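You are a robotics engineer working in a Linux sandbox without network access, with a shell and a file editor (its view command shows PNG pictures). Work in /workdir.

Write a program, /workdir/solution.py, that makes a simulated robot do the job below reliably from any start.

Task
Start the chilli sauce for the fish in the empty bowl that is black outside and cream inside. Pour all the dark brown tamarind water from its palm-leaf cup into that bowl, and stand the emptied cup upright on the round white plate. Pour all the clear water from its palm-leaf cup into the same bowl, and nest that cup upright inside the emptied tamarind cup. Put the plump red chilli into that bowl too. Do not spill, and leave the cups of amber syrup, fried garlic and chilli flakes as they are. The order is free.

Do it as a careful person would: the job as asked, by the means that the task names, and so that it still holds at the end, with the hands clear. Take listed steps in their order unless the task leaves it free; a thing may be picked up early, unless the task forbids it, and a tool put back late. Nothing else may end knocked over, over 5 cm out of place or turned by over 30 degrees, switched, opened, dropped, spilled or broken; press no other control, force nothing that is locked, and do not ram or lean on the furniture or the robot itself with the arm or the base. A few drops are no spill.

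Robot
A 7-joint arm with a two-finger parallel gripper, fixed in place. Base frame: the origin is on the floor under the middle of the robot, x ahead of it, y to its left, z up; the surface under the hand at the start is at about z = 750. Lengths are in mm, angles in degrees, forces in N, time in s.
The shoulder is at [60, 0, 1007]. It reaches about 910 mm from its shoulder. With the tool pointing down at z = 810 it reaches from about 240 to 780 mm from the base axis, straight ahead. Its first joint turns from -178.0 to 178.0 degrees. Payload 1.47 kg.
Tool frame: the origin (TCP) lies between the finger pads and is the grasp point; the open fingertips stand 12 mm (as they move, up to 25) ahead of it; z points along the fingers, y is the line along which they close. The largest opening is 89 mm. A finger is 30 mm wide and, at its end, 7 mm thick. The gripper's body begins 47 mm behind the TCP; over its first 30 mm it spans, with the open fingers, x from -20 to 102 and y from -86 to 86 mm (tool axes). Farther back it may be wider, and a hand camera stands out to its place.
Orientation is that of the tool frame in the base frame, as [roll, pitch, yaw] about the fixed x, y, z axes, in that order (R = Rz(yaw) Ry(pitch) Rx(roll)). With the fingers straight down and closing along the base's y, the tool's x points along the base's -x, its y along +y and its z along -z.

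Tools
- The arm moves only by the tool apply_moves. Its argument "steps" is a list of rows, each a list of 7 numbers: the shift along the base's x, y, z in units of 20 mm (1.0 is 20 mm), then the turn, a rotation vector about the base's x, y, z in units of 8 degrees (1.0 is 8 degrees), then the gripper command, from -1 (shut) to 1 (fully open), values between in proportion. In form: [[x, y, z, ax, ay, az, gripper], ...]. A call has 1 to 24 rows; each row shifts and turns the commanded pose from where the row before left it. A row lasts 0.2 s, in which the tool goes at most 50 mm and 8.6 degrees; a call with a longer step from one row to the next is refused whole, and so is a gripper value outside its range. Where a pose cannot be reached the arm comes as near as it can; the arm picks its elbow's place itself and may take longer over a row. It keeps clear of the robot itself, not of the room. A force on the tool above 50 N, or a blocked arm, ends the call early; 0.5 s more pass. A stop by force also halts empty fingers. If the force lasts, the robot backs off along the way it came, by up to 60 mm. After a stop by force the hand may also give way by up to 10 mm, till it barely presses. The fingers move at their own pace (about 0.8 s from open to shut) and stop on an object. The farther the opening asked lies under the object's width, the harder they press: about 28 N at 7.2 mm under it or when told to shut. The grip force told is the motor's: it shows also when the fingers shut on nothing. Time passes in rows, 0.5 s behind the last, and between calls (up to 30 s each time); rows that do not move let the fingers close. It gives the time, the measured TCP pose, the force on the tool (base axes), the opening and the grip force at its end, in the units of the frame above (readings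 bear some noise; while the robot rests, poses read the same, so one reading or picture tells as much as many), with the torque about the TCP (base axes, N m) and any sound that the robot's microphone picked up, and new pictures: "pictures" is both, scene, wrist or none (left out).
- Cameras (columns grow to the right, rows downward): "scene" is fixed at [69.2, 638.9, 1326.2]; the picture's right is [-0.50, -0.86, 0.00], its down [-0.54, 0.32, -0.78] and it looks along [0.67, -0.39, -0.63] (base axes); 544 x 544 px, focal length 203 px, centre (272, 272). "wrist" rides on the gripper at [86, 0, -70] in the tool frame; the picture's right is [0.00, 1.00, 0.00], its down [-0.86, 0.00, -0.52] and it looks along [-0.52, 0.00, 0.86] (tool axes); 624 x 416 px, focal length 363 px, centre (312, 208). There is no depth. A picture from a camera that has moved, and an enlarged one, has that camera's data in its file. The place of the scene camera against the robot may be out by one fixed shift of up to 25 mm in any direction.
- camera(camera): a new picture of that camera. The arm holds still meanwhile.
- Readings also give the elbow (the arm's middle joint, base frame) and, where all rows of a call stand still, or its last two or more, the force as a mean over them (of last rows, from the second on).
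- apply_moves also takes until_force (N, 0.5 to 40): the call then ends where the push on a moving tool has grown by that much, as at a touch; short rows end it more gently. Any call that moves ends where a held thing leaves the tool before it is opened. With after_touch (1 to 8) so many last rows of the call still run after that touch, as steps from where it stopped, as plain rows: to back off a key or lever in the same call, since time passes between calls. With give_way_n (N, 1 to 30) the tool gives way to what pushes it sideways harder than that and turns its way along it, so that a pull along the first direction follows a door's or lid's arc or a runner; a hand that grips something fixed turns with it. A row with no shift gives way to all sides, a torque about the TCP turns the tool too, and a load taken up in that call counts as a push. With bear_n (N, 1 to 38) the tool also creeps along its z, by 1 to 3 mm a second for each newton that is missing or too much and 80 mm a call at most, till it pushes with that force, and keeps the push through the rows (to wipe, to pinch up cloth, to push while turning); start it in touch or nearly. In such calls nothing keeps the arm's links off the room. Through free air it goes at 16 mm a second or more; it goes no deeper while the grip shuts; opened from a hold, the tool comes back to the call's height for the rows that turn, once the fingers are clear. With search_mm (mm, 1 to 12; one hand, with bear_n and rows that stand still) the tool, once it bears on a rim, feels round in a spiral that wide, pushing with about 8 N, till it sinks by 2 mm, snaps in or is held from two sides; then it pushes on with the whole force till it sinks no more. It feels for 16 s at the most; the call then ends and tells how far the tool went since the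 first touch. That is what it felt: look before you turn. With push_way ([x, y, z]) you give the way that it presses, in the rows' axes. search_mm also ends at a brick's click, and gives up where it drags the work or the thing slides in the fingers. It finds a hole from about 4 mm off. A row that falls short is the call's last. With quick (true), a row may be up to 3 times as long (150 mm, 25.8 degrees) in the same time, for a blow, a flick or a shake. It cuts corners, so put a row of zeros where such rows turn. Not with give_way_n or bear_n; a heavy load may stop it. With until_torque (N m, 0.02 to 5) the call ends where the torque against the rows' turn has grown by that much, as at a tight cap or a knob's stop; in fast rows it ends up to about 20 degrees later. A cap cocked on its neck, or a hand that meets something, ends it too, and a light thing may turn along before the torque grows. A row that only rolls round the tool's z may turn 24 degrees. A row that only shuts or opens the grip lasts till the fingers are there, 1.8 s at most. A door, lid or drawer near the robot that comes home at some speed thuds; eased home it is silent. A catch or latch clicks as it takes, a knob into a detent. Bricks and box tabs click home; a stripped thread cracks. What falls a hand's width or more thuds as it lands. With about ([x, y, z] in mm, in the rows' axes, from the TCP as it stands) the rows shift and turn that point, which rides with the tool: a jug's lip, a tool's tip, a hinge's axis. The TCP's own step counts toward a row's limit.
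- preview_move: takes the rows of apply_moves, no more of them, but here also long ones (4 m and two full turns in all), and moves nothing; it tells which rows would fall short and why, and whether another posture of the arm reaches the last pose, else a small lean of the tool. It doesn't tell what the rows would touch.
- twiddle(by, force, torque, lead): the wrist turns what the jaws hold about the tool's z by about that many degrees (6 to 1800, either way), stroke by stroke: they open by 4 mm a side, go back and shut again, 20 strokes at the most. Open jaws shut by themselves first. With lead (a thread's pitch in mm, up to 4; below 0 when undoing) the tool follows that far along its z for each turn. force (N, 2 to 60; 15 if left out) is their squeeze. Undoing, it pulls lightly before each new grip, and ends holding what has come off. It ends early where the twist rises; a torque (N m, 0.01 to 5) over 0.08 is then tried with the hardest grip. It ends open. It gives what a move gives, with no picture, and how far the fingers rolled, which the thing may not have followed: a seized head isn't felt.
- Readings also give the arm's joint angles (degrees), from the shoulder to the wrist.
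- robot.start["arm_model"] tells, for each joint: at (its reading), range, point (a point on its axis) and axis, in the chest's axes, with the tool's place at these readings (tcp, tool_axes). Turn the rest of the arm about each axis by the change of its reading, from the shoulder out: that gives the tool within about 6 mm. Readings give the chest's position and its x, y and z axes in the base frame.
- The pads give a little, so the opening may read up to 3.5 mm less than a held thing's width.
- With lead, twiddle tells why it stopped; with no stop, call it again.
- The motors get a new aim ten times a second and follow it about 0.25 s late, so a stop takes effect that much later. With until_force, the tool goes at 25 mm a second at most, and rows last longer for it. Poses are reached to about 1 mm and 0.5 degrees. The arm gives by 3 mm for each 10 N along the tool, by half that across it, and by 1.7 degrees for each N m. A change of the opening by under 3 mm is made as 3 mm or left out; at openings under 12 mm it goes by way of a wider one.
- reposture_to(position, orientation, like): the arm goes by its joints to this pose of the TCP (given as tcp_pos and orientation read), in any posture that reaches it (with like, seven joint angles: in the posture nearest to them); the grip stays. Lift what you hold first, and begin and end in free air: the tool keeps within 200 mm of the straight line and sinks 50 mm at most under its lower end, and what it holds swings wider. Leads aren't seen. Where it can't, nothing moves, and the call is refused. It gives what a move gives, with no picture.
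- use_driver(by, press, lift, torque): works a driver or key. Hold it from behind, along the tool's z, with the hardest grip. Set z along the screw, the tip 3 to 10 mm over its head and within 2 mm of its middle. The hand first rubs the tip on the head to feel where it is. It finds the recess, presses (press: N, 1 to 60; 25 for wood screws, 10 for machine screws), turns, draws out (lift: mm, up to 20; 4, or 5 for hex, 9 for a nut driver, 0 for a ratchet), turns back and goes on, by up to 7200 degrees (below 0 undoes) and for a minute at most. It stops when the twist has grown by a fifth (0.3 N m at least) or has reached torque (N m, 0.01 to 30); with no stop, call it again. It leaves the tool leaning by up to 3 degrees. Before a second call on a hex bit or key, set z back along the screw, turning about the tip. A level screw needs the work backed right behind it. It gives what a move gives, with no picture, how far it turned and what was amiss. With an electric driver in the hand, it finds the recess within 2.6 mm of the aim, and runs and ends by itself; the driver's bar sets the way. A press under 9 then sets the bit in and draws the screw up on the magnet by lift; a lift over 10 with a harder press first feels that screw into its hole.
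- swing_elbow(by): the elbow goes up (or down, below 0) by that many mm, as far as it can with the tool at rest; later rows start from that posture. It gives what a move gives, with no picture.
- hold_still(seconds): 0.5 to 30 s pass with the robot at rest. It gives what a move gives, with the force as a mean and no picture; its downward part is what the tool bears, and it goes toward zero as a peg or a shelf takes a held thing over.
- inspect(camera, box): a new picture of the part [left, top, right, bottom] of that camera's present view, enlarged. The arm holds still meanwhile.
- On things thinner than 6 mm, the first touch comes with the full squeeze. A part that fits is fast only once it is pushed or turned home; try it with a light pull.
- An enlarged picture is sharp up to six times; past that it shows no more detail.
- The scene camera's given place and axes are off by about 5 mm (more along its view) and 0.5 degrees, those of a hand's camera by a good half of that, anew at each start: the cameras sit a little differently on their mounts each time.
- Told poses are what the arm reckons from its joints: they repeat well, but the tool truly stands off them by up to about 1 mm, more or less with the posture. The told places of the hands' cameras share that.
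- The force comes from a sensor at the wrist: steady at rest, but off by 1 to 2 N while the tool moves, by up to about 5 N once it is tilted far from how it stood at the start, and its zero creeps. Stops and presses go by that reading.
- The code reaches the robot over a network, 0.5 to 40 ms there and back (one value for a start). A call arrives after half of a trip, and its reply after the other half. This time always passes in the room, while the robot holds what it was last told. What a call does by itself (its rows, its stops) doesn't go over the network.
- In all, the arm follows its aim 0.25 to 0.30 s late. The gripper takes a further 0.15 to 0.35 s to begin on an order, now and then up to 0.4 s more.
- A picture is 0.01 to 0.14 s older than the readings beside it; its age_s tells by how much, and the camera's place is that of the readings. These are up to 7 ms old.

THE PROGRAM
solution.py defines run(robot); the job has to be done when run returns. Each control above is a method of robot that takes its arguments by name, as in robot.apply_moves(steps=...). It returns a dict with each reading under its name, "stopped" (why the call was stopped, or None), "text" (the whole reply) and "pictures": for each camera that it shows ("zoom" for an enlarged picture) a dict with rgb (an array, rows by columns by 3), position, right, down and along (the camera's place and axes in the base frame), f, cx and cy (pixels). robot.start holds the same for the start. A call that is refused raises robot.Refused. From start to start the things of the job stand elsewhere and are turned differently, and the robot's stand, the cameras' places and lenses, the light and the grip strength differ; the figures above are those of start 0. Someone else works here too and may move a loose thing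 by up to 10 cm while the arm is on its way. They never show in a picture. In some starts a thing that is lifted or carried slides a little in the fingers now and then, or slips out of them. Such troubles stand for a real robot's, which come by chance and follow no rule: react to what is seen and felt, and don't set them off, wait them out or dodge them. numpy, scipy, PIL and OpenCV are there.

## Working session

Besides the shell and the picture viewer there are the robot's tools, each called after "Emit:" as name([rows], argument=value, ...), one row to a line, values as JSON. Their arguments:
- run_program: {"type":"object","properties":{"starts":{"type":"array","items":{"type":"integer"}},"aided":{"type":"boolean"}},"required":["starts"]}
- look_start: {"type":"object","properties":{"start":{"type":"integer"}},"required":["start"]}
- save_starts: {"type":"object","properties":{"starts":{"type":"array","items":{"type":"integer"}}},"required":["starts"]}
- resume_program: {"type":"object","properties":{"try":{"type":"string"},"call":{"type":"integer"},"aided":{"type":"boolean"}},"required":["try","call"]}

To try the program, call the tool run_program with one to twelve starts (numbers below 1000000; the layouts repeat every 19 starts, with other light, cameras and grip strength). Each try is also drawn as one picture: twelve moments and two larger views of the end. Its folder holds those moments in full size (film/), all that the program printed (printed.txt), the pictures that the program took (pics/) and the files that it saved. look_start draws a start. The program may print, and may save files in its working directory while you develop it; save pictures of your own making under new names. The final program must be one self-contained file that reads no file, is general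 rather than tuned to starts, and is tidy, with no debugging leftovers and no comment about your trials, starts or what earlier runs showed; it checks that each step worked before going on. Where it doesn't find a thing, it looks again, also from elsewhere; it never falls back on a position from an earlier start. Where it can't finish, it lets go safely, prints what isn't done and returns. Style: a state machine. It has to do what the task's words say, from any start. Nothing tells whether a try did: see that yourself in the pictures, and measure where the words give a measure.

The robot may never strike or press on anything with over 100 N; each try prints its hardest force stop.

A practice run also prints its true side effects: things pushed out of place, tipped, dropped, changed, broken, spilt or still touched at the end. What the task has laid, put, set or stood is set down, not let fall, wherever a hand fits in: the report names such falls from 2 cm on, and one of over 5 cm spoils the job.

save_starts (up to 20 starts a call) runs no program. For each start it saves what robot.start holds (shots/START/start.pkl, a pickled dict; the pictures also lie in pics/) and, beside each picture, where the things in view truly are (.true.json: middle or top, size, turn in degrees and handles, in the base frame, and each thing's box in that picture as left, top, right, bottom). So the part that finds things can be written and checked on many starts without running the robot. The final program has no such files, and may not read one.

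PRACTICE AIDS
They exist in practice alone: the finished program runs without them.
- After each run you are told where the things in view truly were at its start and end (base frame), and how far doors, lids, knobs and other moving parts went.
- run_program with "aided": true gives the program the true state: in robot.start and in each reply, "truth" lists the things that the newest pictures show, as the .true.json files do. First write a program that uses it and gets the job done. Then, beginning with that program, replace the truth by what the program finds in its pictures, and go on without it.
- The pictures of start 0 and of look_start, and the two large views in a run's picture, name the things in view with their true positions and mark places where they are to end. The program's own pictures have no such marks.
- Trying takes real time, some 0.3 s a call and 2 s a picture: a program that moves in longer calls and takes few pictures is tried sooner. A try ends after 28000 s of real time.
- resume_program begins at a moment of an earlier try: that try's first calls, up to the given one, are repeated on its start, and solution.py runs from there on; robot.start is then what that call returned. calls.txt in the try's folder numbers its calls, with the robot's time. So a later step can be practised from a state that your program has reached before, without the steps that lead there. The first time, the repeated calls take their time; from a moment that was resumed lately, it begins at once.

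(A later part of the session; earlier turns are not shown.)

View /tmp/a.png

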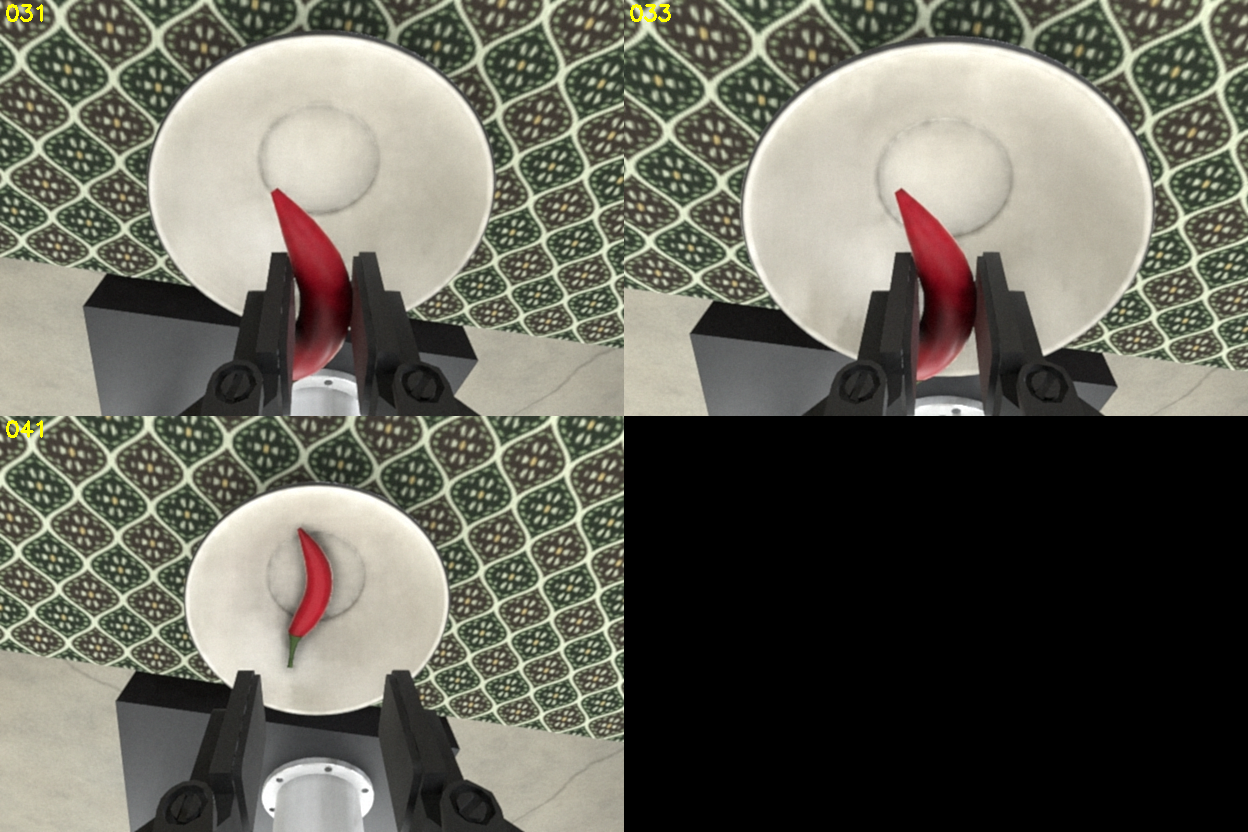

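```bash
cd /workdir && python3 - <<'E'
import glob,json,cv2,numpy as np
rows=[]
for run in ('6001','6002','6005','6008','6009'):
    fs=sorted(glob.glob(f'runs/082_start{run}/pics/*_wrist.png'))
    fs=fs[int(len(fs)*0.0):][-36:-2] if run in('6005','6008','6009') else fs[-52:-2]
    idx=np.linspace(0,len(fs)-1,20).round().astype(int)
    t=[cv2.putText(cv2.resize(cv2.imread(fs[i])[100:416,130:494],(140,122),interpolation=cv2.INTER_AREA),run+':'+fs[i][-13:-10],(2,12),0,0.42,(0,255,255),1) for i in idx]
    rows+= [np.hstack(t[:10]),np.hstack(t[10:])]
cv2.imwrite('/tmp/a.png',np.vstack(rows))
E
diff solution.py runs/082_start6009/solution.py && echo "solution.py is the one that ran"
grep -n -E "open\(|pickle|imwrite|imread|np\.load|np\.save|truth|TODO|DEBUG|harness" solution.py; grep -n -i -E "trial|\bstart [0-9]|earlier run|run [0-9]" solution.py; grep -n -E "^(import|from) " solution.py; grep -n "print(" solution.py; python3 -m pyflakes solution.py 2>&1 | head; sed -n 1,22p solution.py; tail -8 solution.py
```

```text
solution.py is the one that ran
5:from collections import Counter
6:from dataclasses import dataclass, replace
8:import cv2
9:import numpy as np
10:from scipy import ndimage
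11:from scipy.optimize import least_squares
12:from scipy.spatial.transform import Rotation
835:                print(f"{state.__name__}: {setback}")
839:                print(f"Not done: {lack}.")
849:                print(f"The {self.item} cup was full when it fell; some may have been spilt.")
853:            print(f"back_off: {trouble}")
python3.13: No module named pyflakes
"""Start the chilli sauce: chilli, tamarind water and clear water go into the bowl, the cups onto the plate.

Lengths are in mm, angles in degrees, places in the base frame. The job is the state machine `Job`.
"""
from collections import Counter
from dataclasses import dataclass, replace

import cv2
import numpy as np
from scipy import ndimage
from scipy.optimize import least_squares
from scipy.spatial.transform import Rotation

TABLE = 750.0
WORK_AREA = (150.0, 790.0, -480.0, 780.0)       # x from, x to, y from, y to

CAMERA = np.array([86.0, 0.0, -70.0])           # the wrist camera in the tool frame
CAMERA_LEAN = 31.0
OPEN = 89.0
HANDY = (255.0, 675.0)                          # distances from the shoulder's axis at which the hand turns freely
DOWN = np.diag([-1.0, 1.0, -1.0])               # fingers down, camera behind the heading
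UP = np.array([0.0, 0.0, 1.0])
                poses = [tipped(tilt) for tilt in (0, 30, 60, most)]
                if all(arm.reaches(pose) and self.clearance(pose, but=("bowl",)) > 15 for pose in poses):
                    return tipped
        raise Setback("the arm cannot tip the cup over the bowl")


def run(robot):
    Job(robot).run()
```

View /tmp/a.png

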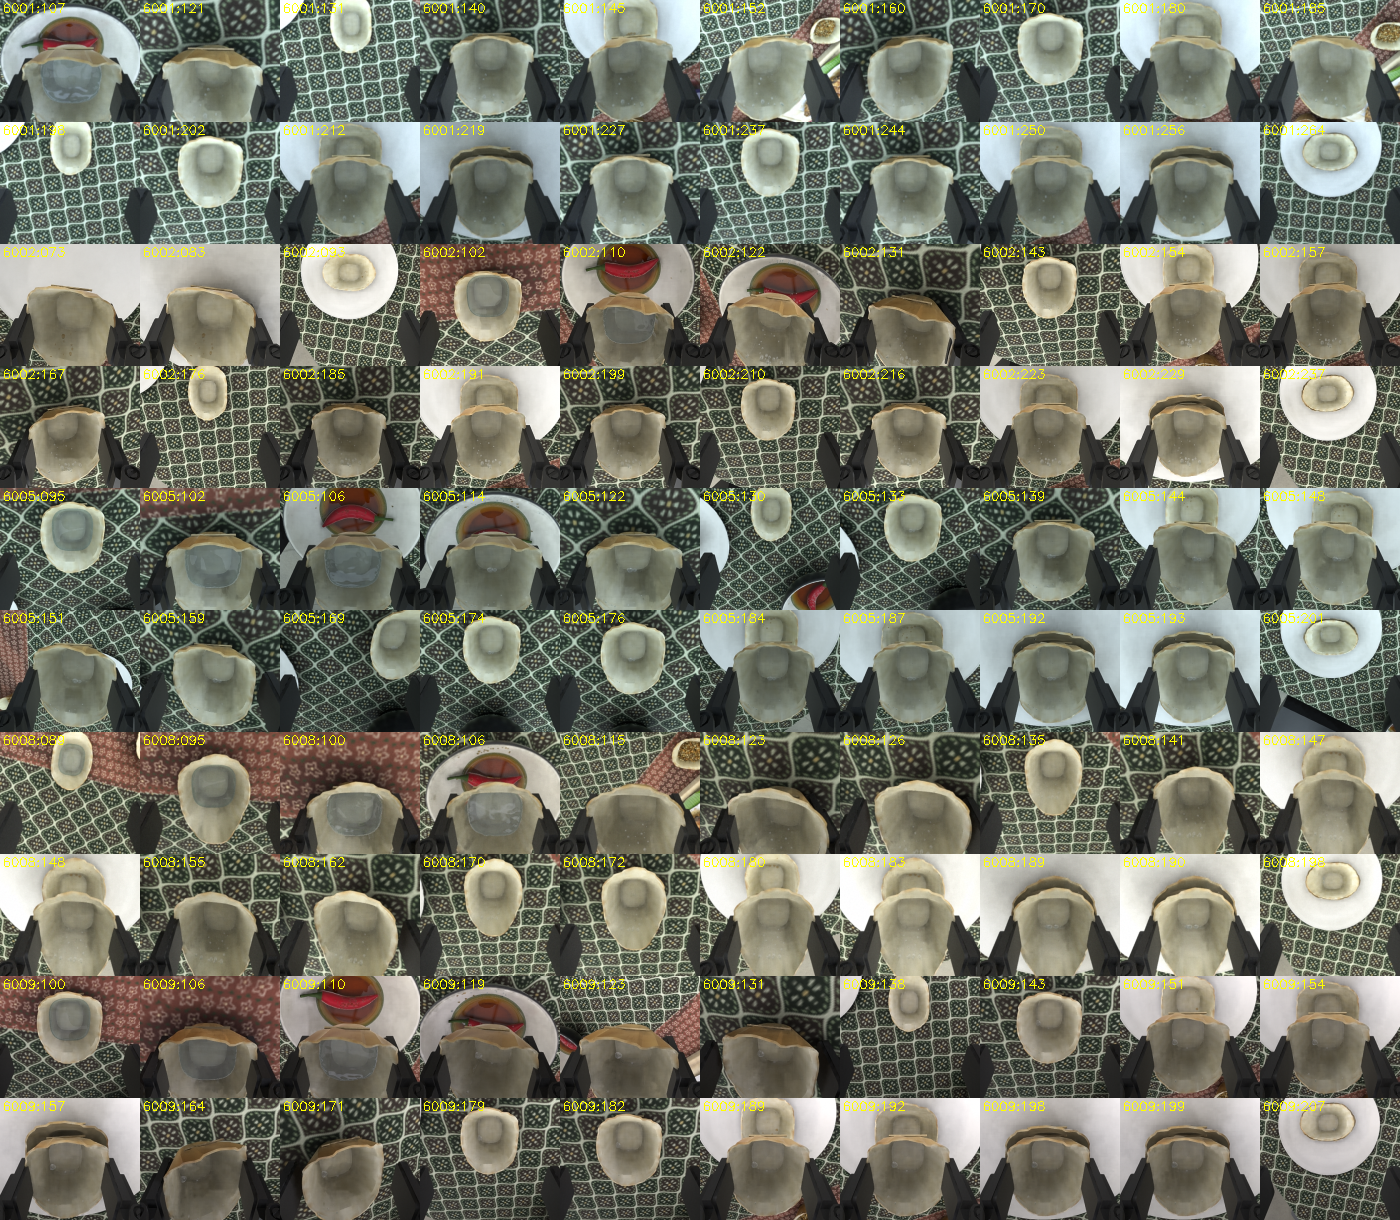

